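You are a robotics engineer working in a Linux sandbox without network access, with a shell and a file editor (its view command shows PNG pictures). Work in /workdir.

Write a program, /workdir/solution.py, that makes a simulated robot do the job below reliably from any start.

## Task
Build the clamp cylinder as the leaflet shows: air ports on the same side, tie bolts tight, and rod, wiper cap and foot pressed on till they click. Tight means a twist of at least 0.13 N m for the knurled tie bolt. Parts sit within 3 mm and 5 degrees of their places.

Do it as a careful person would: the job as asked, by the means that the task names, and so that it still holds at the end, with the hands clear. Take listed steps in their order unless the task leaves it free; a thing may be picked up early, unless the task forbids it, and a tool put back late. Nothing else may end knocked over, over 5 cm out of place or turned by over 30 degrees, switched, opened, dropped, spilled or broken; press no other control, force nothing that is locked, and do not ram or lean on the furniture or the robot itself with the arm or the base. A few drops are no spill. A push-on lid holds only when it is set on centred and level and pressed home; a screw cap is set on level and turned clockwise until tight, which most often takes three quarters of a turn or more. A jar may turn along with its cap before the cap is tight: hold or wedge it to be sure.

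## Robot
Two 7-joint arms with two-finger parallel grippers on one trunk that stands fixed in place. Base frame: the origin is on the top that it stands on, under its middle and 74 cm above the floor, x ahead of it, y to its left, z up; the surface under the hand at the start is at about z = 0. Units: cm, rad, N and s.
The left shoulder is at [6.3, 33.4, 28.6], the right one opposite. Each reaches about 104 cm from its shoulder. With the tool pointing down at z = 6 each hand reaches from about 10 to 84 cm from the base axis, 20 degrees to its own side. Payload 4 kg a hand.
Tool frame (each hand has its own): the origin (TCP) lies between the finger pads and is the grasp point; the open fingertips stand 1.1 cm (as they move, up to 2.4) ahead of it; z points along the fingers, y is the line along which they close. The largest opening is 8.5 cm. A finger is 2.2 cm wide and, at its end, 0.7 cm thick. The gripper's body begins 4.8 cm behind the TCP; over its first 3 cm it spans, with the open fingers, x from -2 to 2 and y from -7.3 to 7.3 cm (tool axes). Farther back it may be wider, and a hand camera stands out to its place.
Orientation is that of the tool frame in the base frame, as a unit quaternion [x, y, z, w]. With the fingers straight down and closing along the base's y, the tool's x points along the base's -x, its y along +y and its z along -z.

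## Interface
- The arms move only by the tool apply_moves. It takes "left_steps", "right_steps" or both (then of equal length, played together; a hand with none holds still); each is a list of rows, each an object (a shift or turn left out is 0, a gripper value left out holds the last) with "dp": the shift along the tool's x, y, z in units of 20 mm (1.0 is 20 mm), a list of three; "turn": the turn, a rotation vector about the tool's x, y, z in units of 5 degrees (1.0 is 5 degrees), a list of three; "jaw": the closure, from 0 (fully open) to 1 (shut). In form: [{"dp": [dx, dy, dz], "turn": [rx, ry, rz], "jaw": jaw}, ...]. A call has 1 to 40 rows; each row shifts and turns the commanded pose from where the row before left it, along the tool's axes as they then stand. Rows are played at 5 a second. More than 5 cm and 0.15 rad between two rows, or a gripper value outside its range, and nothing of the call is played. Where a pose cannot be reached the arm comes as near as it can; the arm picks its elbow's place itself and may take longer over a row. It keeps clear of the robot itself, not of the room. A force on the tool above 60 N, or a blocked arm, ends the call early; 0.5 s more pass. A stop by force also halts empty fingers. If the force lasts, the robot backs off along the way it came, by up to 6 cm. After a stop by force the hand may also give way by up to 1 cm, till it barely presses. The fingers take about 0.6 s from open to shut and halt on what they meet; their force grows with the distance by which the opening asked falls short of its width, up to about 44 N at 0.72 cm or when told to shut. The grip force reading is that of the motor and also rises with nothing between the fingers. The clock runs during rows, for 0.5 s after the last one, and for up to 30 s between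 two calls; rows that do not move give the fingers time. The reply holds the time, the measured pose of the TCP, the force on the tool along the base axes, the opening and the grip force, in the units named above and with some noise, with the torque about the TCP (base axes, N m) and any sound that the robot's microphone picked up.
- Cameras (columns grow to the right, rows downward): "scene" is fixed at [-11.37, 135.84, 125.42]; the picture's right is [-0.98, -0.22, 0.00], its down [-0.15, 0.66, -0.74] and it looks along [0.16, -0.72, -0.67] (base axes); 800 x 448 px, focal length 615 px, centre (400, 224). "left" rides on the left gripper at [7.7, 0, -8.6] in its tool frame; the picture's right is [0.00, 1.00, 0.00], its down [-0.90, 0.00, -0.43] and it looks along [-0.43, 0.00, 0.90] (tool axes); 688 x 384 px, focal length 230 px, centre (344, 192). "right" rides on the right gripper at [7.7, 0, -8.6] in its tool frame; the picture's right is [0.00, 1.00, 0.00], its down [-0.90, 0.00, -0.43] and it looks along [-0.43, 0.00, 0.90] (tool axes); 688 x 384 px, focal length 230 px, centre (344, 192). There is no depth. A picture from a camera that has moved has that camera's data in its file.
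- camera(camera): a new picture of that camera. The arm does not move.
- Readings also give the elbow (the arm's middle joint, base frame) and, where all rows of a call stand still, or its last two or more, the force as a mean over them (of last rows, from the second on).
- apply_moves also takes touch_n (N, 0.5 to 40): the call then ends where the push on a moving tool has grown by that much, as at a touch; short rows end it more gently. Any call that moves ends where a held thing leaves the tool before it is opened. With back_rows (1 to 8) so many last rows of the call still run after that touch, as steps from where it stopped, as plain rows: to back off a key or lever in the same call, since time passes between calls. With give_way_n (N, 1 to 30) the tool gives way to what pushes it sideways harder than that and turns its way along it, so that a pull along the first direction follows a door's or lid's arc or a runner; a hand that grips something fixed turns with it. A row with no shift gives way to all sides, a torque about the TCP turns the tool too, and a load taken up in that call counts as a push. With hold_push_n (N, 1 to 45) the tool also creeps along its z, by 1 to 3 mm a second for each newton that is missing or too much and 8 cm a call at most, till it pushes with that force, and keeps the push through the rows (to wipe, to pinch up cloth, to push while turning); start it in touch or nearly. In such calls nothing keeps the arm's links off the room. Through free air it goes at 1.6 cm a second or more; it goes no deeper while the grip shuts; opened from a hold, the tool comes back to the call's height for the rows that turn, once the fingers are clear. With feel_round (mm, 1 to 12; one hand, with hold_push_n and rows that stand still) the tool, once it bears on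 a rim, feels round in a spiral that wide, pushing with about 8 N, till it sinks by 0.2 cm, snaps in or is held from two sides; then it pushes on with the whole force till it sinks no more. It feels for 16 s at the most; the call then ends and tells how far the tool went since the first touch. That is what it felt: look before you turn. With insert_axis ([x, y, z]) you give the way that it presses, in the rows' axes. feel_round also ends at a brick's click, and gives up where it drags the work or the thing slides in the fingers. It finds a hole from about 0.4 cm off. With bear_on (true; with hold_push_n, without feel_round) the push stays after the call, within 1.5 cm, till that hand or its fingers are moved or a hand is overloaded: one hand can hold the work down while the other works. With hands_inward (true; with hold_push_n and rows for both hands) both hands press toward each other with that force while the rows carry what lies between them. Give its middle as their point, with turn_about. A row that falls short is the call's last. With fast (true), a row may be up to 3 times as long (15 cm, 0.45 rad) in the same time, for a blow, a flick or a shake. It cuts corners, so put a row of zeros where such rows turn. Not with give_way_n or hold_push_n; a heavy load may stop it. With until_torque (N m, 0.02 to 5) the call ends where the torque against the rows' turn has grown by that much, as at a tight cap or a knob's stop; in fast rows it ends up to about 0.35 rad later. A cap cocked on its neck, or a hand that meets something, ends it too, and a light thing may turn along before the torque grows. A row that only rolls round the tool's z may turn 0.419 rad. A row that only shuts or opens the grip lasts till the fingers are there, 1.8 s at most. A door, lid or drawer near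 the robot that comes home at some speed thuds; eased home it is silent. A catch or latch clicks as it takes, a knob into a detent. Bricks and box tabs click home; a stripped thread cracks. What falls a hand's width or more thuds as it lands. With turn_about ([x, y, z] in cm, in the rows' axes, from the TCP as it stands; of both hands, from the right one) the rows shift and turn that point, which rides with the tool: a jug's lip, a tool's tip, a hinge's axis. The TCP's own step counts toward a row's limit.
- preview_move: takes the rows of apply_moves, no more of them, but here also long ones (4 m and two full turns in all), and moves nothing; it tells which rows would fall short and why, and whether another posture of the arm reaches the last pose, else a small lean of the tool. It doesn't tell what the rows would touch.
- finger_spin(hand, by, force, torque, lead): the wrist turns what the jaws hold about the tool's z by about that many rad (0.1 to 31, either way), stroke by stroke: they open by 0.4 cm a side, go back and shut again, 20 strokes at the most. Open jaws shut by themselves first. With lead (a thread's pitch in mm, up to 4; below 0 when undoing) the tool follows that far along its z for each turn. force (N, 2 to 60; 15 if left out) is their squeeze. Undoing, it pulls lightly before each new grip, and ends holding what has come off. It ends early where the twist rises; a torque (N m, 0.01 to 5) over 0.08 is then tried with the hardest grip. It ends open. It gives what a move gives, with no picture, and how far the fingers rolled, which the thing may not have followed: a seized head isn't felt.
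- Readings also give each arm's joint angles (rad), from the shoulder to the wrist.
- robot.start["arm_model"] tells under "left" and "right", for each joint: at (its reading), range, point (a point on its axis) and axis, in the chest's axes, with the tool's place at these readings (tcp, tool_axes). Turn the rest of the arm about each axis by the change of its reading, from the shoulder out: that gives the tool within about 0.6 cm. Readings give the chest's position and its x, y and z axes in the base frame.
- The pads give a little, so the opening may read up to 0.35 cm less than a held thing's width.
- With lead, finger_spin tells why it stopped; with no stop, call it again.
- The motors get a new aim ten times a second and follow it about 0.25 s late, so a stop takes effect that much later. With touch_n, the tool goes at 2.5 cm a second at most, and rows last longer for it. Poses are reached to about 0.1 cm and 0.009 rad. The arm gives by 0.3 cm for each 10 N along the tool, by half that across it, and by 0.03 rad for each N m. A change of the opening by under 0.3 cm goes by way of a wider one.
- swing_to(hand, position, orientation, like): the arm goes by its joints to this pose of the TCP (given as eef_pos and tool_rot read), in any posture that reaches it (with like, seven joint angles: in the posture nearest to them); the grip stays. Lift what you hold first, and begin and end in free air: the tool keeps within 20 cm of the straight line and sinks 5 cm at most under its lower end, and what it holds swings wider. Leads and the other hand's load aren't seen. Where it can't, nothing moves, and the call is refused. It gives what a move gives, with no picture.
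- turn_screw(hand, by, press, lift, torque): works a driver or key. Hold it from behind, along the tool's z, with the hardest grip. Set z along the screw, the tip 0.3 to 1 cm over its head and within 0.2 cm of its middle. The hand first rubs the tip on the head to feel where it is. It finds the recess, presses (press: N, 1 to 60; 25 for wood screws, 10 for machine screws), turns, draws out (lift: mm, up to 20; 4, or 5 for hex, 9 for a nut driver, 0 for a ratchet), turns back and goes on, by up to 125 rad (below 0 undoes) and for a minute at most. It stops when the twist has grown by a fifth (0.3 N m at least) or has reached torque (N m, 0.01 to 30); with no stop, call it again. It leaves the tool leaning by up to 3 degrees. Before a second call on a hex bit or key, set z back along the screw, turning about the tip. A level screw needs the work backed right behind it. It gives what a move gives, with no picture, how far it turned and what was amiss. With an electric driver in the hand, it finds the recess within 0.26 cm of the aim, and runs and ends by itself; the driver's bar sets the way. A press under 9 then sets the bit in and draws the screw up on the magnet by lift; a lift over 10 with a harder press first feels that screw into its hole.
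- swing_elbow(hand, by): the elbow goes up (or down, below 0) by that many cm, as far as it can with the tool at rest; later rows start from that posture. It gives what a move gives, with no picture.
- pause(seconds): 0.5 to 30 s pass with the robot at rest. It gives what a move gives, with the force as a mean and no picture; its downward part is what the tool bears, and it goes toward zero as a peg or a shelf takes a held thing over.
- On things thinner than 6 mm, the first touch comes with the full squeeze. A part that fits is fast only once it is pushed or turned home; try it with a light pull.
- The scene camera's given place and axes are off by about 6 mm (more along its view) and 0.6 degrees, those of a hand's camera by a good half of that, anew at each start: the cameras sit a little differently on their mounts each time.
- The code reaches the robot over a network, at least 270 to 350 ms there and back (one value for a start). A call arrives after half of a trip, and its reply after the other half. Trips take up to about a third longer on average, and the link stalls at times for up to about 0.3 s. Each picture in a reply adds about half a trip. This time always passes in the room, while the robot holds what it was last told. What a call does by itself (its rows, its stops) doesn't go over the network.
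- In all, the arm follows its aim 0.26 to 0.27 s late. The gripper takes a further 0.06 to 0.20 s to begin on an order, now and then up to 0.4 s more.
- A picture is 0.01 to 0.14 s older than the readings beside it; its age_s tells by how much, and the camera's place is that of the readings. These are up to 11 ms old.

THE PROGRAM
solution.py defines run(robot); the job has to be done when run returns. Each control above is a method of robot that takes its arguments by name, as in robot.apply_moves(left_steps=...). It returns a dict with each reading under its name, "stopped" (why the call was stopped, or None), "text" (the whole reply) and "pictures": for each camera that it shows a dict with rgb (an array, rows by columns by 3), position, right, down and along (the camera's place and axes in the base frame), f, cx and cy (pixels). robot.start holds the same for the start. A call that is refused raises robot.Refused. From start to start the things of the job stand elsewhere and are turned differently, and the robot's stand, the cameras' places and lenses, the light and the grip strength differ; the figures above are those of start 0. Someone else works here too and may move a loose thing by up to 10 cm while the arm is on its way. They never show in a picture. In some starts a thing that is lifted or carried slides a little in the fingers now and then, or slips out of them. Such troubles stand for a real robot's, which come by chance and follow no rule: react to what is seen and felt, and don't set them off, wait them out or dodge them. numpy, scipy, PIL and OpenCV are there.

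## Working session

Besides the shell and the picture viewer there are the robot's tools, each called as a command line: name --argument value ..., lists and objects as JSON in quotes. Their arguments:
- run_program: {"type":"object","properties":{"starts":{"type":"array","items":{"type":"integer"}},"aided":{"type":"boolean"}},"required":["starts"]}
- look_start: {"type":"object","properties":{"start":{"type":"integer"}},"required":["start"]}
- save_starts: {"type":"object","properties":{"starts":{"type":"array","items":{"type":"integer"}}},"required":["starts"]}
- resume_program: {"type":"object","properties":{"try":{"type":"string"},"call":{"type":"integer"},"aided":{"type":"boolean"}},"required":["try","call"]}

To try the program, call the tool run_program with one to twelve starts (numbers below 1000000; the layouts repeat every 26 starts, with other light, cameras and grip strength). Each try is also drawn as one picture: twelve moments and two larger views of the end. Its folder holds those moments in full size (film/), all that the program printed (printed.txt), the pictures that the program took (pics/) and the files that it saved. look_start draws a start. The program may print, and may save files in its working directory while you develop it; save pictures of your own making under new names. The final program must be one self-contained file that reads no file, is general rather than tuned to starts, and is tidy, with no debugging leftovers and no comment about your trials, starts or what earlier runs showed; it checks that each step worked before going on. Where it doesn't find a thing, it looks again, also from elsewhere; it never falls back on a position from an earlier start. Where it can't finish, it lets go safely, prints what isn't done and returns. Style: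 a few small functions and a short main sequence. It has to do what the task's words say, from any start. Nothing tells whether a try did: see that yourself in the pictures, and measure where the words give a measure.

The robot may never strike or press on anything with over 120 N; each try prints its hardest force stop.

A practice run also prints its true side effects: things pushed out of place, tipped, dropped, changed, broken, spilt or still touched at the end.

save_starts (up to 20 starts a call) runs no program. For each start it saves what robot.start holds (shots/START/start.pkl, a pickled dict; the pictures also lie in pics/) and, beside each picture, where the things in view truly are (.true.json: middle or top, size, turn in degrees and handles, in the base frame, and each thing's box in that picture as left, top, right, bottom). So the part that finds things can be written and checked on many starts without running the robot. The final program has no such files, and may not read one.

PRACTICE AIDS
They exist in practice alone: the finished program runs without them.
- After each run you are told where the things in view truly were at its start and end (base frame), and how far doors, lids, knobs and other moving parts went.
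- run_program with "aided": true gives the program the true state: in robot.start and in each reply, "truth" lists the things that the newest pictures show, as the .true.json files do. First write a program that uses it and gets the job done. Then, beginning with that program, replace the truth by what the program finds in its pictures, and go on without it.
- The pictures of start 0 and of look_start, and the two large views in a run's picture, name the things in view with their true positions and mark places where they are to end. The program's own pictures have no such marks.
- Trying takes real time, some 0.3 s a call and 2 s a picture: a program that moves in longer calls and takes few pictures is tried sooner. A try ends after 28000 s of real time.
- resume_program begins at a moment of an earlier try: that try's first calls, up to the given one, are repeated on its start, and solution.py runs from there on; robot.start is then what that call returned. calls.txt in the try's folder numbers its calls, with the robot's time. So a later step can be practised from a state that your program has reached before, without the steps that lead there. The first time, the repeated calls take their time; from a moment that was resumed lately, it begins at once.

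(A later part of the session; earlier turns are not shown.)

```bash
cd /workdir && sed -n 300,540p src/f_steps.py; cat src/g_main.py
```

```text
    for arm, yaw in product(bench.arms, range(0, 360, 15)):
        along, across, _ = np.abs(about('z', -yaw).apply(own[:, :3] - middle)).T
        opening = 2 * (across + own[:, 2])[along < own[:, 2] + FINGER_WIDTH / 2].max() + OPEN_ROOM
        if opening < GAPS[-1]:
            yield Pose(arm, yaw, 0, goal, goal + 6 * UP, cost + awkwardness(arm, posts, opening, goal, yaw), opening)


def drag(bench, part, pose):
    """Drags a part that lies too near to something toward where there is most room."""
    arm, posts, own = pose.arm, bench.obstacles(but=part), np.array(part.posts)[:, :3]
    shifts = [length * heading(angle) for length in (2.5, 4, 5.5) for angle in range(0, 360, 20)]
    shift = max(shifts, key=lambda shift: level_room(part.belly + [shift], posts).min() + level_room(own + shift / 2, posts).min())
    bench.failed.append(pose)
    if arm.move(pose.goal, .5, gap=pose.opening, touch_n=6):
        arm.set_gap(0)
        arm.move(arm.pos + shift + .4 * UP, .5, touch_n=10)
        arm.set_gap(pose.opening)
        part.pos = part.pos + shift
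        bench.failed.clear()
    arm.move(arm.pos + 6 * UP)


def stand_up(bench, part, step):
    """Looks at a part that may have fallen, and turns it over till it stands as it should."""
    for attempt in range(6):
        inspect(bench, part)
        if stands(bench, part) or in_place(bench, part, step):
            return
        reluctance = 35 + 20 * (attempt - len(bench.failed))
        pose = go_to(bench, [*rescue_grips(bench, part), *drag_grips(bench, part, reluctance)])
        if pose.opening:
            drag(bench, part, pose)
        else:
            close_on(bench, part, pose, part.kind.belly[0])
            pose.arm.move(pose.arm.pos + 5 * (part.axis if part.axis[2] > .7 else UP), 1)
            put_away(bench, pose.arm)
    raise Setback(f'the {part.kind.name} could not be stood up')


def search(bench, kind):
    """The part of this kind to take next; if none is known, looks over the whole bench from ever other places."""
    shifts = [-5, 5, 0]
    while not (parts := [part for part in bench.loose if part.kind is kind]):
        if not shifts:
            raise Failure(f'the {kind.name} was not found')
        views = bench.survey(shifts.pop())
        if kind in bench.missing() and kind is not FRONT_CAP:
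            letdowns = sum(cells_near(part.belly, 3) for part in bench.doubted if part.kind is kind)
            found = bench.find_fallen(views, kind, letdowns < 2)
            bench.loose += [found] if found else []
    return min(parts, key=lambda part: (not part.unsure, apart(part.pos, bench.centre)))


# ---------------------------------------------------------------- fitting parts

def fetch(bench, step):
    """The part for a step, standing. Tall parts that are lost are looked for first, as they may be in the way."""
    for kind in bench.missing():
        if kind.height > 2 * RACK_TOP:
            search(bench, kind)
    part = search(bench, step.kind)
    if part.unsure and part.kind is not FRONT_CAP:
        stand_up(bench, part, step)
    return part


def take(bench, part, step):
    """Takes up a part in an upright grip; gives the arm that holds it."""
    for _ in range(3):
        arm = pick_up(bench, part, step)
        if abs(arm.tilt) < 3:
            return arm
        put_down(bench, arm)
    raise Setback(f'no upright grip on the {step.kind.name}')


def reach_over(bench, step):
    """Brings the handier hand, open, over a part that stands in its place; gives that arm."""
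    arm = min(bench.arms, key=lambda arm: fitting_yaw(bench, arm, step)[1] + min(apart(arm.pos, bench.centre), 20) / 10)
    bench.make_way(arm)
    arm.width = step.kind.width
    arm.let_go()
    bench.travel(arm, at_height(axis_of(bench, step), step.seat + step.kind.height + 3), fitting_yaw(bench, arm, step)[0])
    return arm


def feel_in(arm, axis, z, depth, span):
    """Lowers the held part through a gate at height z by light touches, shifting it till it goes in."""
    steps = np.arange(-span, span + .001, .02)
    shifts = np.stack(np.meshgrid(steps, steps, [0]), -1).reshape(-1, 3)
    chance = 1 / (1 + (shifts ** 2).sum(1) / .1 ** 2)
    if arm.bottom[2] > z + .7:
        arm.lower(at_height(axis, z + .4), .5, 5)
    for _ in range(24):
        aim = axis + shifts[chance.argmax()]
        if arm.lower(at_height(aim, z - depth - .2), .15, 3.5) < z - depth + .15:
            return aim
        for tried in aim, arm.bottom:
            chance *= 1 - .6 * np.exp(-np.linalg.norm((axis + shifts - tried)[:, :2], axis=1) ** 2 / (2 * .07 ** 2))
        arm.move(arm.pos + .35 * UP)
    raise Setback(f'the {arm.part.kind.name} would not go in')


def thread_on(arm, axis, step):
    """Lowers the held part through its gates to its seat, or to where the hand has to let it slide."""
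    end, aim = step.release or step.seat, axis
    for gate in step.gates:
        aim = feel_in(arm, axis, gate, min(.5, gate - end), .3)
    if arm.lower(at_height(aim, end - (0 if step.release else .3)), .3, 5) > end + .3:
        feel_in(arm, aim, arm.bottom[2], arm.bottom[2] - end - .15, .15)


def insert(bench, arm, step):
    """Carries the held part to the fixture and lowers it into its place. Once in its first gate it may slide there."""
    part, axis = arm.part, axis_of(bench, step)
    yaw = fitting_yaw(bench, arm, step, -part.port)[0]
    bench.travel(arm, at_height(axis, step.gates[0] + HEAD_ROOM) - pointing(yaw).apply(arm.hold), yaw)
    arm.hold[2] -= height_error(arm.look(), Part(part.kind, arm.bottom, part.port + arm.yaw), -1.4, .3)
    try:
        thread_on(arm, axis, step)
    except Setback:
        if arm.part or arm.bottom[2] > step.gates[0] - .3:
            raise


def press(arm, part, force):
    """Presses on the top of a fitted part with the fingertips."""
    inner, outer = part.kind.tubes[-1][:2]
    gap = max(inner + outer - .7, 1.9) if inner else 0
    top = at_height(part.pos, part.top + finger_length(gap))
    arm.move(at_height(top, max(arm.pos[2], top[2] + 1.6)))
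    arm.set_gap(gap)
    arm.move(at_height(top, max(top[2] - 1.5, (ROD_TOP - 4.3) * (part.top > 7.5))), .2, touch_n=force)
    arm.move(arm.pos + 1.2 * UP)


def press_home(arm, part):
    for force in (18, 28, 38):
        press(arm, part, force)
        if arm.clicked:
            return
    raise Setback(f'the {part.kind.name} did not click')


def look_at_work(bench, arm):
    arm.move(at_height(arm.pos, max(part.top for part in bench.fitted) + 6))
    return arm.look()


def check_seat(bench, arm, step):
    """Looks whether the part that was let go lies on its seat, and helps it down if it does not."""
    part = bench.fitted[-1]
    for _ in range(3):
        if not height_error(look_at_work(bench, arm), part, -.2, (step.release or step.seat) - step.seat + 1.5):
            return
        press(arm, part, 10)
    raise Setback(f'the {part.kind.name} does not lie on its seat')


def square_cap(bench, arm):
    """Turns the front cap till its port and its holes stand over those of the rear cap."""
    cap = bench.fitted[-1]
    for _ in range(4):
        seen = Part(FRONT_CAP, cap.pos)
        pin_down(look_at_work(bench, arm), seen)
        error = wrap(bench.port - seen.port)
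        if abs(error) < 1.2:
            return
        if arm.move(grip_pose(cap, arm.yaw, 0), .5, gap=FRONT_CAP.width + 1.1, touch_n=6):
            arm.set_gap(0)
            arm.aim = pointing(arm.yaw + np.clip(error, -45, 45))
            arm.move(arm.pos)
            arm.set_gap(FRONT_CAP.width + 1.1)
    raise Setback('the air ports are not in line')


# ---------------------------------------------------------------- the tie bolts

def bolt_yaw(bench, arm):
    """The yaw of a hand that stands over a bolt, midway in its stroke."""
    return round((arm.yaw - bench.port) / 45) * 45 + bench.port


def strokes(bench, arm, step, count):
    """Runs a bolt down with the fingers, stroke by stroke."""
    pos = at_height(axis_of(bench, step), 16.4 + finger_length(BOLT.width))
    turn = [{'turn': [0, 0, STROKE / 20]}] * 4
    back = [{'turn': [0, 0, -STROKE / 20]}] * 4
    for _ in range(count // 3):
        arm.move(pos, gap=2.5)
        arm.play(([{'jaw': jaw(BOLT.width - .4)}] + turn + [{'jaw': jaw(2.5)}] + back) * 3)


def start_thread(bench, arm, step):
    """Gives the held bolt its first turns, and tries with a light pull whether the thread has taken."""
    arm.set_gap(2.5)
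    arm.aim = pointing(bolt_yaw(bench, arm) + STROKE / 2)
    strokes(bench, arm, step, 9)
    arm.set_gap(0)
    if arm.move(arm.pos + UP, .15, touch_n=5):
        raise Setback('a tie bolt has not taken')


def twist(arm, pos, yaw, angle, torque):
    """One stroke with the hardest grip; tells whether the twist has reached the torque."""
    arm.aim = pointing(yaw + angle / 2)
    arm.move(pos)
    arm.set_gap(0)
    reached = not arm.play([{'turn': [0, 0, 1]}] * round(angle / 5), until_torque=torque)
    arm.set_gap(2.5)
    arm.aim = pointing(arm.yaw)
    return reached


def tighten(bench, step):
    """Turns a bolt till the twist is enough; gives the arm, the place and the yaw of the grip."""
    arm = reach_over(bench, step)
    yaw, pos = bolt_yaw(bench, arm), at_height(axis_of(bench, step), 16.3 + finger_length(BOLT.width))
    if not arm.move(pos, .5, touch_n=6):
        raise Setback('the fingers met something at a tie bolt')
    if not any(twist(arm, pos, yaw, STROKE, TIGHT) for _ in range(10)):
        raise Setback('a tie bolt does not get tight')
    return arm, pos, yaw


def tighten_hard(bench, step):
    """Tightens a bolt, and adds a margin by short strokes with a deeper grip, as far as the fingers can."""
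    arm, pos, yaw = tighten(bench, step)
    arm.aim = pointing(yaw)
    arm.move(pos)
    for _ in range(2):
        if twist(arm, pos - .8 * UP, yaw, 40, FIRM):
            break


# ---------------------------------------------------------------- the job

INSIDE = (Step(BUFFER, (3.0,), 2.6),
          Step(PISTON, (3.6,), 2.0),
          Step(SEAL, (6.8,), 4.4),
          Step(GUIDE_RING, (6.8,), 5.2),
          Step(PLATE, (6.8,), 6.0),
          Step(ROD, (6.8,), 5.5, click=True),
          Step(BUFFER, (ROD_TOP, ROD_SHOULDER), 7.3, release=14.3),
          Step(BARREL, (ROD_TOP, 6.8), 2.6, release=5.9),
          Step(FRONT_CAP, (ROD_TOP, ROD_SHOULDER, 12.6), 12.2),
          Step(BUSH, (ROD_TOP, ROD_SHOULDER, 16.1), 13.7))
BOLTS = tuple(Step(BOLT, (14.4, 2.6), 2.4, corner=corner) for corner in (225, 315, 45, 135))
OUTSIDE = (Step(WIPER, (ROD_TOP, ROD_SHOULDER, 16.9), 15.4, release=16.0, click=True),
           Step(BOOT, (ROD_TOP, ROD_SHOULDER), 17.3),
           Step(FOOT, (ROD_TOP,), 19.5, click=True))


def recover(bench):
    """Frees the hands after a setback: what they hold goes back into the rack or on the bench."""
    for arm in bench.arms:
        arm.aim = arm.rot
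        with suppress(Setback):
            put_away(bench, arm) if arm.part else arm.set_gap(arm.gap + 1)


def persist(bench, action, *arguments):
    """Tries an action again after a setback."""
    for tries_left in range(5, -1, -1):
        try:
            return action(bench, *arguments)
        except Setback as setback:
            print(setback)
            recover(bench)
            if not tries_left or any(arm.part for arm in bench.arms):
                raise


def place(bench, step):
    """Gets a part into its place; gives the arm that stands over it."""
    part = fetch(bench, step)
    arm = reach_over(bench, step) if in_place(bench, part, step) else take(bench, part, step)
    arm.clicked = False
    if arm.part:
        insert(bench, arm, step)
    if step.corner is not None:
        start_thread(bench, arm, step)
    bench.loose.remove(part)
    bench.fitted.append(Part(part.kind, at_height(axis_of(bench, step), step.seat), bench.port))
    arm.let_go()
    return arm


def fit(bench, step):
    """One step of the leaflet, with its check."""
    bench.failed, bench.litter = [], bench.litter[:0]
    arm = persist(bench, place, step)
    if step.click:
        press_home(arm, bench.fitted[-1])
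    elif step.kind is BOLT:
        strokes(bench, arm, step, 12)
    elif step.kind is FRONT_CAP:
        square_cap(bench, arm)
    else:
        check_seat(bench, arm, step)


def tighten_bolts(bench):
    """Tightens the tie bolts crosswise, in three rounds."""
    for action in (tighten, tighten, tighten_hard):
        for step in BOLTS[::2] + BOLTS[1::2]:
            persist(bench, action, step)


def run(robot):
    bench, steps = Bench(robot), INSIDE + BOLTS + OUTSIDE
    undone = ['fit the ' + step.kind.name for step in steps]
    undone.insert(len(INSIDE + BOLTS), 'tighten the tie bolts')
    try:
        persist(bench, Bench.survey)
        for step in steps:
            fit(bench, step)
            undone.pop(0)
            if step is BOLTS[-1]:
                tighten_bolts(bench)
                undone.pop(0)
        print('done')
    except Failure as failure:
        print(f'stopped, as {failure}; not done:', ', '.join(dict.fromkeys(undone)))
    for arm in bench.arms:
        with suppress(Setback):
            bench.park(arm)
```

```bash
cd /workdir && cat src/c_view.py; cat dev/tr.sh; cat dev/wrap.py
```

```text
# ---------------------------------------------------------------- pictures

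# Colours relative to the mat: the range of log(red/green), of log(blue/green) and of log(brightness).
COLOURS = {
    'mat': ((-.06, .07), (-.04, .04), (-1.0, .5)),
    'yellow': ((.24, .5), (-1.3, -.42), (-.5, .6)),
    'blue': ((-.55, -.1), (.4, .85), (-.5, .4)),
    'red': ((.75, 1.6), (-.1, .3), (-.9, .4)),
    'metal': ((.18, .29), (.07, .18), (.1, 1.3)),
    'steel': ((.17, .32), (-.02, .18), (-.5, 1.3)),
    'black': ((.15, .28), (.06, .18), (-1.6, -.28)),
    'bronze': ((.24, .38), (-.3, -.07), (-.35, .8)),
    'glare': ((.12, .3), (-.2, .04), (.5, 1.3)),
    'olive': ((.18, .38), (-.28, -.08), (-1.6, .5)),
    'wood': ((.37, .52), (-.28, -.07), (-.4, .4)),
}
COLOUR_SLACK = np.array([.05, .05, .12], np.float32)
FINGER_ROW = 228
CELL = .4
GRID = np.stack(np.meshgrid(np.arange(-14, 80, CELL), np.arange(-90, 90, CELL), indexing='ij'), -1)


class View:
    """A picture from a hand camera, with the pose of the hand."""

    def __init__(self, arm, picture):
        self.arm, self.pos, self.axes = arm, arm.pos, arm.rot.as_matrix()
        self.focal, self.centre = picture['f'], np.array([picture['cx'], picture['cy']]) - .5
        self.rgb = rgb = np.asarray(picture['rgb'], np.float32)
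        green = (rgb[..., 1] > 1.1 * rgb[..., 0]) & (rgb[..., 1] > 1.05 * rgb[..., 2]) & (rgb[..., 1] > 40)
        log = np.log(rgb + 8) - np.log(np.median(rgb[green] if green.any() else rgb[0], 0) + 8)
        self.tint = np.dstack([log[..., 0] - log[..., 1], log[..., 2] - log[..., 1], log.mean(2)])
        self.masks = {}

    @property
    def eye(self):
        return self.pos + self.axes @ self.arm.mount[3:]

    @property
    def look(self):
        return self.axes @ cv2.Rodrigues(self.arm.mount[:3])[0][:, 2]

    def project(self, points, mount=None):
        mount = self.arm.mount if mount is None else mount
        local = (points - self.pos - self.axes @ mount[3:]) @ (self.axes @ cv2.Rodrigues(mount[:3])[0])
        return local[..., :2] / np.maximum(local[..., 2:], .1) * self.focal + self.centre

    def mask(self, colours):
        """How well each pixel has one of the named colours, from 0 to 1."""
        for name in set(colours.split()) - set(self.masks):
            low, high = np.array(COLOURS[name], np.float32).T
            excess = (self.tint - np.clip(self.tint, low, high)) / COLOUR_SLACK
            self.masks[name] = np.exp(-.5 * (excess ** 2).sum(2))
        return np.max([self.masks[name] for name in colours.split()], 0)

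    def plan(self, colours, z):
        """The colour mask as seen from above at height z, on the grid of the bench."""
        pixels = self.project(np.dstack([GRID, np.full(GRID.shape[:2], z)]))
        return sample(self.mask(colours)[:FINGER_ROW], pixels)


def cells_near(point, radius):
    return np.linalg.norm(GRID - point[:2], axis=2) < radius


def sample(image, pixels):
    return cv2.remap(image, np.clip(pixels, -9, 9999).astype(np.float32), None, cv2.INTER_LINEAR)


def likeness(view, marks):
    """For each place on the bench, how well the picture shows these rings of colour round it."""
    steps = np.arange(-16, 17) * CELL
    radius = np.hypot(steps, steps[:, None])
    score = 1.0
    for colours, z, inner, outer, share in marks:
        ring = ((radius >= inner) & (radius <= outer)).astype(np.float32)
        score = score * np.clip(cv2.filter2D(view.plan(colours, z), -1, ring / ring.sum(), borderType=0) / share, 0, 1.1)
    return score


def peaks(score, least):
    """The local maxima of a score over the bench, as (score, place), best first."""
    score = ndimage.gaussian_filter(score, 1)
    cells = np.argwhere((score == ndimage.maximum_filter(score, 7)) & (score > least))
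    return sorted(((score[i, j], GRID[i, j]) for i, j in cells), key=lambda peak: -peak[0])


# ---------------------------------------------------------------- edge fitting
# An outline is an array (n, 2, 3): points on edges, each with a second point a little farther along its edge.

def circle(radius, z, centre=(0, 0)):
    count = int(np.clip(radius * 24, 14, 48))
    turn = np.linspace(0, 2 * np.pi, count, endpoint=False)[:, None] + [0, .01]
    return np.stack([centre[0] + radius * np.cos(turn), centre[1] + radius * np.sin(turn), 0 * turn + z], -1)


def rectangle(half_x, half_y, z):
    run = np.linspace(-.85, .85, 14)[:, None] + [0, .001]
    one = np.ones_like(run)
    sides = [(one, run), (-one, run), (run, one), (run, -one)]
    return np.vstack([np.stack([x * half_x, y * half_y, one * z], -1) for x, y in sides])


def corner_circles(radius, z, half_x, half_y):
    return np.vstack([circle(radius, z, (x, y)) for x in (-half_x, half_x) for y in (-half_y, half_y)])


def unhidden(outline, tubes, eye):
    """The part of an outline that is not hidden from the eye by tubes (inner, outer, bottom, top)."""
    ray = eye - outline[:, 0]
    ray /= np.linalg.norm(ray, axis=1, keepdims=True)
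    path = outline[:, :1] + ray[:, None] * np.geomspace(.1, 16, 60)[:, None]
    r, z = np.hypot(path[..., 0], path[..., 1]), path[..., 2]
    hidden = np.any([(r >= inner) & (r < outer) & (z > bottom) & (z < top) for inner, outer, bottom, top in tubes], (0, 2))
    return outline[~hidden]


def normals(pixels):
    along = pixels[..., 1, :] - pixels[..., 0, :]
    return along[..., ::-1] * [-1, 1] / np.linalg.norm(along, axis=-1, keepdims=True)


def contrast(view, points, across):
    """The step in colour across an edge at these pixels, from 0 to 1."""
    step = sample(view.rgb, points + .7 * across) - sample(view.rgb, points - .7 * across)
    step = np.linalg.norm(step, axis=-1)
    inside = (points > 1).all(-1) & (points < np.array(view.rgb.shape[1::-1]) - 2).all(-1)
    return inside * step / (step + 35)


def match(view, outlines):
    """For each of several outlines (m, n, 2, 3), how well it lies on the edges of the picture."""
    pixels = view.project(outlines)
    return contrast(view, pixels[:, :, 0], normals(pixels)).mean(1)


def snap(view, pixels, reach):
    """For each point of a projected outline, the best edge near it: its place, normal and weight."""
    across, steps = normals(pixels), np.arange(-reach, reach + .01, .2)
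    strength = contrast(view, pixels[:, :1] + across[:, None] * steps[:, None], across[:, None])
    strength = ndimage.gaussian_filter1d(strength, 1.5, mode='nearest')
    best = (strength * (1 - .25 * (steps / reach) ** 2)).argmax(1)
    weight = strength[np.arange(len(best)), best] * (best > 0) * (best < len(steps) - 1)
    return pixels[:, 0] + across * steps[best, None], across, weight


def fit_edges(views, draw, guess, spread, reaches=(2.5, 1.6, 1.6)):
    """The parameters, about spread from the guess, for which the outlines that draw projects lie on edges."""
    offset = np.zeros(len(guess))
    for reach in reaches:
        edges = [snap(view, pixels, reach) for view, pixels in zip(views, draw(guess + offset * spread))]
        place, across, weight = (np.concatenate(column) for column in zip(*edges))

        def misfit(trial):
            return ((np.vstack(draw(guess + trial * spread))[:, 0] - place) * across).sum(1)

        start = misfit(offset)
        slope = np.stack([(misfit(offset + step) - start) * 100 for step in np.eye(len(guess)) / 100], 1)
        change, scale = 0 * offset, reach
        for _ in range(8):
            trust = slope.T * weight ** 2 / (1 + ((start + slope @ change) / scale) ** 2)
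            change = -np.linalg.solve(trust @ slope + .5 * np.eye(len(guess)), trust @ start + .5 * offset)
            scale = max(scale / 2, reach / 5)
        offset += change
    return guess + offset * spread


def placed(outline, rot, pos):
    return outline @ rot.as_matrix().T + pos


def seek(view, outline, span, step=.08):
    """The level shift, up to span, that best puts an outline on the edges of the picture."""
    steps = np.arange(-span, span + .001, step)
    shifts = np.stack(np.meshgrid(steps, steps, [0]), -1).reshape(-1, 3)
    return shifts[match(view, outline + shifts[:, None, None]).argmax()]


# ---------------------------------------------------------------- finding parts

FIXTURE_OUTLINE = np.vstack([rectangle(3.5, 3.5, 2.6), rectangle(6, 6.6, .7), corner_circles(.565, .92, 5.1, 5.7)])
CAP_OUTLINE = np.vstack([rectangle(3.5, 3.5, 2.2), corner_circles(.42, 2.2, HOLE_PITCH, HOLE_PITCH)])


def agreed(views, marks):
    """The likeness on which the best two views agree, unless another view shows mat in place of the first ring."""
    scores = np.sort([likeness(view, marks) for view in views], 0)
    denial = np.max([likeness(view, [('mat', *marks[0][1:4], 1)]) for view in views], 0)
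    return np.sqrt(scores[-1] * scores[-2]) * np.clip(2.4 - 3.5 * denial, 0, 1)


def square_pose(view, outline, pos, span):
    """The place and turn, near pos, at which an outline with corners best lies on the picture's edges."""
    poses = [(pos + seek(view, placed(outline, about('z', yaw), pos), span, span / 5), yaw) for yaw in range(0, 180, 3)]
    return poses[match(view, np.array([placed(outline, about('z', yaw), pos) for pos, yaw in poses])).argmax()]


def port_side(views, pos, yaw):
    """Of the four sides of an end cap, the one with the air port: a brass nipple with a blue collar."""
    def shows(colours, radius, side):
        points = pos + 1.6 * UP + radius * heading(side) + np.linspace(-.3, .3, 5)[:, None] * heading(side + 90)
        return sum(sample(view.mask(colours), view.project(points[None])).mean() for view in views)

    return max(yaw + np.arange(0, 360, 90), key=lambda side: shows('blue', 4.85, side) * (shows('yellow', 4.2, side) + .2))


def outline_of(part, eye):
    """The edges of a part that can be seen from the eye, about its own bottom."""
    if part.kind is FRONT_CAP:
        return placed(CAP_OUTLINE, about('z', part.port), 0)
    edges = [circle(radius, z) for inner, outer, bottom, top in part.kind.tubes
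             for radius, z in ((outer, top), (outer, bottom), (inner, top)) if radius and z + part.pos[2] > part.kind.sunk]
    return unhidden(np.vstack(edges), part.kind.tubes, eye - part.pos)


def refine(view, part, span):
    """Moves a part's place, by up to span, to where the picture shows its edges."""
    outline = outline_of(part, view.eye)
    start = part.pos + seek(view, outline + part.pos, span)

    def shape(x):
        return placed(outline, about('z', x[2]), [x[0], x[1], start[2]])

    spread = np.array([.2, .2, 3 if part.kind is FRONT_CAP else .01])
    x = fit_edges([view], lambda x: [view.project(shape(x))], np.r_[start[:2], 0], spread)
    part.pos, part.port = at_height(x, start[2]), part.port + x[2]


def pin_down(view, part):
    """Works out the exact place of a part that is roughly known, and for the front cap its turn."""
    if part.kind is FRONT_CAP:
        part.pos, yaw = square_pose(view, CAP_OUTLINE, part.pos, .6)
        part.port = port_side([view], part.pos, yaw)
    refine(view, part, .64)


def locate(view, part, room, span):
    """Finds a part in a picture, in the given cells within span of where it was, and tells whether it is there."""
    near = np.clip(1 - (np.linalg.norm(GRID - part.pos[:2], axis=2) / span / 2) ** 2, 0, 1)
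    sightings = peaks(likeness(view, part.kind.marks_at_rest) * room * near, .42)
    sightings = [place for _, place in sightings if apart(place, part.pos) < span]
    if sightings:
        part.pos, part.axis = at_height(sightings[0], part.kind.rest), UP
        pin_down(view, part)
    return bool(sightings)


def height_error(view, part, low, high):
    """How much higher a part's top is than thought, between low and high; 0 unless the picture clearly shows it."""
    outline, shifts = outline_of(part, view.eye), np.arange(low, high, .05)
    top = outline[outline[:, 0, 2] > outline[:, 0, 2].max() - .01] + part.pos
    scores = match(view, top + shifts[:, None, None, None] * UP)
    return shifts[scores.argmax()] if scores.max() > 1.2 * scores[np.abs(shifts) < .22].max() else 0


def calibrate(views, centre, yaw):
    """Fits the fixture's place and turn, and with them the cameras' places on the hands."""
    arms = list({view.arm: None for view in views})

    def draw(x):
        outline = placed(FIXTURE_OUTLINE, about('z', x[2]), at_height(x, 0))
        return [view.project(outline, x[3:].reshape(-1, 6)[arms.index(view.arm)]) for view in views]

    guess = np.r_[centre[:2], yaw, np.ravel([arm.mount for arm in arms])]
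    spread = np.array([1, 1, 3] + [.01, .01, .01, .4, .4, .6] * len(arms))
    x = fit_edges(views, draw, guess, spread, (8, 6, 5, 4, 3, 2, 1.6, 1.6))
    for arm, mount in zip(arms, x[3:].reshape(-1, 6)):
        arm.mount = mount
    return at_height(x, 0), x[2]


# ---------------------------------------------------------------- parts in any pose

def silhouette(view, solids):
    """A window of the picture, and which of its pixels are covered by the hulls of these sets of points."""
    pixels, size = view.project(solids), view.rgb.shape[1::-1]
    low = np.clip(pixels.min((0, 1)), 0, np.subtract(size, 1)).astype(int)
    high = np.clip(pixels.max((0, 1)) + 2, low + 1, size).astype(int)
    cover = np.zeros((high - low)[::-1], np.uint8)
    for solid in np.clip((pixels - low) * 16, -1e5, 1e5).astype(np.int32):
        cv2.fillConvexPoly(cover, cv2.convexHull(solid), 1, shift=4)
    return np.s_[low[1]:high[1], low[0]:high[0]], cover


def covered(view, solid):
    """The pixels that lie on or next to the hull of these points."""
    image = np.zeros(view.rgb.shape[:2], np.uint8)
    if ((solid - view.eye) @ view.look).min() > 1:
        window, cover = silhouette(view, solid[None])
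        image[window] = cover
    return cv2.dilate(image, np.ones((5, 5)))


def evidence(view, kind, scenery):
    """For each pixel: up to 1 where it has the colours of the kind and nothing else explains them, -1 on the mat."""
    like, covers = view.mask(kind.colours), [covered(view, solid) for solid, _ in scenery]
    size = int(2 * (kind.radius + 1.2) * view.focal / max(view.eye[2] - kind.height, 12)) | 1
    disc = cv2.getStructuringElement(cv2.MORPH_ELLIPSE, (size, size))
    familiar = np.maximum(view.mask('mat wood'), np.max(covers, 0))
    explained = cv2.dilate((cv2.filter2D(familiar, -1, disc / disc.sum()) < .1).astype(np.uint8), disc)
    explained = explained * view.mask('steel black glare')
    for cover, (_, colours) in zip(covers, scenery):
        explained = np.maximum(explained, cover * view.mask(colours + ' glare'))
    bare = np.maximum(view.mask('mat'), view.mask('wood') / 3) * ~ndimage.binary_fill_holes(like > .5)
    clues = (like - explained).clip(0) - bare * (1 - like)
    clues[FINGER_ROW:] = 0
    return clues


def agreement(votes):
    """The sum of what the views say, in which one view alone counts for little."""
    return np.sum(votes, 0) - .7 * np.max(votes, 0)


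def support(clues, part):
    """How far the views agree on a part in this pose: as an area, and as its share in the second best view."""
    areas, shares, rims = [], [], part.rims
    for view, image in clues.items():
        window, cover = silhouette(view, rims)
        pixels = float((image[window] * cover).sum())
        areas.append(pixels * ((rims.mean((0, 1)) - view.eye) @ view.look / view.focal) ** 2)
        shares.append(pixels / max(cover.sum(), 1))
    return agreement(areas), sorted(shares)[-2]


def posed(kind, belly, axis):
    """A part with its belly at a point, or on the bench if that is about as high. A plain tube has its top up."""
    axis = unit(axis) * (-1 if kind.plain and axis[2] < 0 else 1)
    part = Part(kind, belly - kind.belly[1] * axis, axis=axis, unsure=True)
    lowest = part.rims[..., 2].min()
    part.pos[2] -= lowest * (lowest < .4)
    return part


def intrusion(part, barrels):
    """How deep a part's axis runs through these standing barrels."""
    points = part.at(np.linspace(0, part.kind.height, 8)[:, None])
    return sum(((BARREL.radius + .3 - apart(points.T, barrel.pos)) * (points[:, 2] < barrel.top)).clip(0).sum() for barrel in barrels)


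def polish(score, part, spread, rounds):
    """Improves a pose by trying ever smaller changes."""
    random, kind, best = np.random.default_rng(0), part.kind, score(part)
    for scale in np.geomspace(spread, .03, rounds):
        shift, swing = random.normal(0, scale, (2, 3)) * random.permutation([[1], [random.random() < .3]])
        trial = posed(kind, part.belly + shift, part.axis + 2 * swing / max(kind.height, 3))
        if (result := score(trial)) >= best:
            part, best = trial, result
    return part


def contour(kind, eye):
    """The rims and flanks of a part that can be seen from the eye, in the part's own frame."""
    edges = [circle(outer, z) for _, outer, *ends in kind.tubes for z in ends]
    for _, outer, bottom, top in kind.tubes:
        spread = np.degrees(np.arccos(min(outer / np.hypot(*eye[:2]), 1)))
        heights = np.arange(bottom + .15, top, .25)[:, None, None] + [[0], [.01]]
        edges += [outer * heading(bearing(eye) + side) + heights * UP for side in (-spread, spread)]
    return unhidden(np.vstack(edges), [(0, outer - .02, bottom, top) for _, outer, bottom, top in kind.tubes], eye)


def sharpen(views, part):
    """Moves a part in any pose a little, to where the pictures show its edges."""
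    kind, rot = part.kind, Rot.align_vectors(part.axis, UP)[0]
    outlines = [contour(kind, rot.inv().apply(view.eye - part.pos)) - kind.belly[1] * UP for view in views]

    def draw(x):
        return [view.project(placed(outline, rot * Rot.from_rotvec([*x[3:], 0]), x[:3])) for view, outline in zip(views, outlines)]

    x = fit_edges(views, draw, np.r_[part.belly, 0, 0], np.array([.4, .4, .6, .12, .12]), (2.5, 2, 1.6, 1.6))
    return posed(kind, x[:3], (rot * Rot.from_rotvec([*x[3:], 0])).apply(UP))


def likely_places(clues, kind, room):
    """Where the views agree that a part's belly may be. For each cell, room is how high a part may rest there."""
    places = np.stack([np.dstack([GRID, np.full(GRID.shape[:2], z)]) for z in np.arange(.5, kind.height + room.max(), .8)])
    solid = np.array([agreement([sample(image, view.project(layer)) for view, image in clues.items()]) for layer in places])
    solid = ndimage.gaussian_filter(solid, kind.belly[0] / 4 / np.array([.8, CELL, CELL]))
    solid *= (room > 0) & (places[..., 2] < room + kind.height)
    peak = (solid == ndimage.maximum_filter(solid, 5)) & (solid > .4)
    return places[peak][np.argsort(-solid[peak])[:6]]


def find_pose(clues, kind, room, barrels, *guesses):
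    """A part of this kind in whatever pose; None if the pictures show none."""
    def score(part):
        return support(clues, part)[0] - intrusion(part, barrels)

    axes, trials = np.random.default_rng(0).normal(size=(400, 3)), []
    for belly in likely_places(clues, kind, room):
        trials += sorted((posed(kind, belly, axis) for axis in axes), key=score)[-3:] + [posed(kind, belly, UP)]
    trials = sorted((polish(score, part, 1, 150) for part in trials), key=score)[-3:] + list(guesses)
    trials += [posed(kind, part.at(kind.height - kind.belly[1]), axis) for part in trials
               for axis in (-part.axis, at_height(-part.axis, 1e-3))]
    if trials:
        part = polish(score, max((polish(score, part, .6, 250) for part in trials), key=score), .3, 400)
        return sharpen(list(clues), part) if support(clues, part)[1] > .2 else None
#!/bin/sh
grep -v " lower \|cannot\|go look_round\|in hand\|seat\|held\|==\|snap\|unwound\|stock\|  cap " /workdir/runs/$1/trace.txt | grep -v "locate.*True.*moved 0" | grep -v " pose [a-z ]* 3 " | sed 's/array(//; s/  */ /g' | cut -c1-${2:-140}


# ================================================================ DEV WRAPPER
import pickle, time as _time, traceback, functools
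np.set_printoptions(suppress=True, precision=2, linewidth=170)
_T = []; _LOG = []; _G = {}
def tr(*a):
    _T.append('%7.1f ' % _G['bench'].arms[0].readings['time'] + ' '.join(str(np.round(x, 2)) if isinstance(x, (float, np.ndarray)) else str(x) for x in a))
def _truth(name, xy, z=None):
    T = [t for t in _G.get('truth', []) if t['name'] == name]
    return min(T, key=lambda t: apart(t['centre'], xy) + (0 if z is None else abs(t['foot_top_z'][0] - z))) if T else None
def _show(name, xy, z=None):
    t = _truth(name, xy, z)
    return t and 'TRUE d=%s z=%s yaw=%s tilt=%s' % (np.round(np.array(t['centre'][:2]) - xy[:2], 2), t['foot_top_z'], t['yaw'], t['tilt'])
def hook(owner, name):
    def deco(f):
        old = globals()[name] if owner is None else getattr(owner, name)
        new = lambda *a, **k: f(old, *a, **k)
        globals().__setitem__(name, new) if owner is None else setattr(owner, name, new)
    return deco
@hook(Bench, '__init__')
def _(old, s, robot): _G['bench'] = s; old(s, robot)
@hook(Arm, 'look')
def _(old, s, tag=None):
    import sys
    r = s.robot.camera(camera=s.side); _G['truth'] = r.get('truth', []); p = r['pictures'][s.side]
    tag = tag or sys._getframe(2).f_code.co_name
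    _LOG.append(dict(tag=tag, side=s.side, pos=s.pos, quat=s.rot.as_quat(), gap=s.gap, mount=s.mount.copy(), truth=_G['truth'], time=s.readings['time'], kind=_G.get('kind'),
                     hold=s.hold if s.part else None, port=s.part.port if s.part else None, pic={k: p[k] for k in ('f', 'cx', 'cy')}))
    return View(s, p)
@hook(Arm, 'play')
def _(old, s, rows, **k):
    try: return old(s, rows, **k)
    finally:
        r = s.readings; heard = r.pop('heard', None)
        if heard or (r['stopped'] and not ('touch_n' in k and 'changed by as' in r['stopped'])) or 'until_torque' in k:
            tr('   play', s.side, len(rows), k, s.pos, round(s.yaw, 1), 'gap', s.gap, r[s.side + '_gripper_force'], 'F', r[s.side + '_force'], 'Mz', r[s.side + '_moment'][2], heard or '', (r['stopped'] or '')[:70])
@hook(Arm, 'lower')
def _(old, s, point, step, touch):
    z = old(s, point, step, touch)
    tr('   lower', round(point[2], 2), '->', round(z, 2), 'aim', (point - _G.get('axis', point))[:2], 'at', (s.bottom - _G.get('axis', point))[:2], 'F', s.readings[s.side + '_force'], 'STOP' if s.readings['stopped'] else '')
    return z
@hook(Arm, 'can_follow')
def _(old, s, poses):
    ok = old(s, poses)
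    if not ok: tr('   cannot', s.side, poses[-1][0], s.robot.preview_move(**{s.side + '_steps': s.rows(poses[::-(len(poses) // 40 + 1)][::-1])})['text'][27:160].replace('\n', ' '))
    return ok
@hook(Bench, 'travel')
def _(old, s, arm, pos, yaw, tilt=0):
    try: old(s, arm, pos, yaw, tilt)
    except Setback: tr('   TRAVEL FAILED', arm.side, pos, yaw, tilt, 'at', arm.pos, round(arm.yaw), arm.readings[arm.side + '_joint angles']); raise
    e = np.array(arm.readings[arm.side + '_elbow']) - arm.shoulder; w = arm.pos - arm.rot.apply([0, 0, 31]) - arm.shoulder
    side = np.cross(w / np.hypot(*w[:2]), e)[2]
    if abs(side) > 12 or abs(arm.joints[2]) > 70: tr('   elbow aside', arm.side, round(side), arm.joints[:3].round(), pos)
@hook(Bench, 'take_stock')
def _(old, s, views, *a):
    old(s, views, *a); tr('stock', len(views), 'missing', [k.name for k in s.missing()], 'centre', s.centre, s.port, np.array(s.arms[0].edges))
@hook(None, 'locate')
def _(old, view, part, room, span):
    was = part.pos; ok = old(view, part, room, span)
    tr('  locate', part.kind.name, view.arm.side, round(view.arm.yaw), round(view.arm.tilt), ok, part.pos, 'moved', round(apart(was, part.pos), 1), round(part.port, 1) if part.kind is FRONT_CAP else '', _show(part.kind.name, part.pos))
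    return ok
@hook(None, 'pick_up')
def _(old, bench, part, step):
    arm = old(bench, part, step); _G.setdefault('grip', arm.readings[arm.side + '_gripper_force']); tr('  held', arm.side, 'gap', arm.gap, arm.readings[arm.side + '_gripper_force'], 'hold', arm.hold); return arm
@hook(None, 'close_on')
def _(old, bench, part, pose, width):
    a = pose.arm; sg = a.set_gap; seen = []
    def spy(g): seen.append((a.pos - pose.goal, a.gap, a.readings['stopped'] and a.readings[a.side + '_force'])); sg(g)
    a.set_gap = spy
    try: old(bench, part, pose, width)
    except Setback: tr('  MISS', width, [(np.round(p, 1).tolist(), g, f) for p, g, f in seen]); raise
    finally: del a.set_gap
@hook(Arm, 'raise_elbow')
def _(old, s):
    e, t = s.elbow, s.readings['time']; room = s.leeway(e); old(s); _G['low'] = min(_G.get('low', 99), room)
    if room < 8 or np.linalg.norm(s.elbow - e) > 14: tr('   elbow room', s.side, round(room), 'swung', round(np.linalg.norm(s.elbow - e)), s.joints.round())
@hook(None, 'height_error')
def _(old, view, part, low, high):
    e = old(view, part, low, high)
    tr('  in hand' if low < -1 else '  seat', round(view.arm.yaw), 'z', round(part.pos[2], 2), 'err', round(e, 2), _show(part.kind.name, part.pos, part.pos[2]))
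    return e
@hook(None, 'pin_down')
def _(old, view, part):
    old(view, part)
    if part.pos[2] > 10: tr('  cap', round(part.port, 1), _show(part.kind.name, part.pos))
@hook(None, 'fit')
def _(old, bench, step):
    _G.update(kind=step.kind.name, axis=axis_of(bench, step))
    if SHORT and step.corner not in (None, 225): return
    tr('==', step.kind.name, step.corner or ''); old(bench, step)
@hook(None, 'strokes')
def _(old, bench, arm, step, count):
    if not (SHORT and count == 12): old(bench, arm, step, count)
@hook(None, 'twist')
def _(old, arm, pos, yaw, angle, torque):
    r = old(arm, pos, yaw, angle, torque)
    if r or angle < 90:
        if AIDED: arm.look('tight')
        tr('  twist', torque, r, 'turned', round(wrap(yaw + angle / 2 - arm.yaw)), _show(BOLT.name, pos))
    return r
@hook(None, 'persist')
def _(old, bench, action, *a):
    if action.__name__ in ('tighten', 'tighten_hard'):
        if SHORT: return
        tr('==', action.__name__, a[0].corner)
    return old(bench, action, *a)
@hook(Arm, 'unwind')
def _(old, s):
    old(s); tr('unwound', s.side, s.pos, s.joints.round(), s.readings['stopped'] or '')
_run = run
def print(*a):
    import builtins; builtins.print(*a); tr('PRINT', *a)
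def run(robot):
    global AIDED
    AIDED = 'truth' in robot.start
    try: _run(robot)
    except Exception: print(traceback.format_exc()[-600:])
    finally:
        open('trace.txt', 'w').write('\n'.join(_T) + '\n'); b = _G['bench']
        pickle.dump(dict(log=_LOG, centre=b.centre, port=b.port, mounts={a.side: a.mount for a in b.arms}), open('log2.pkl', 'wb'))
```

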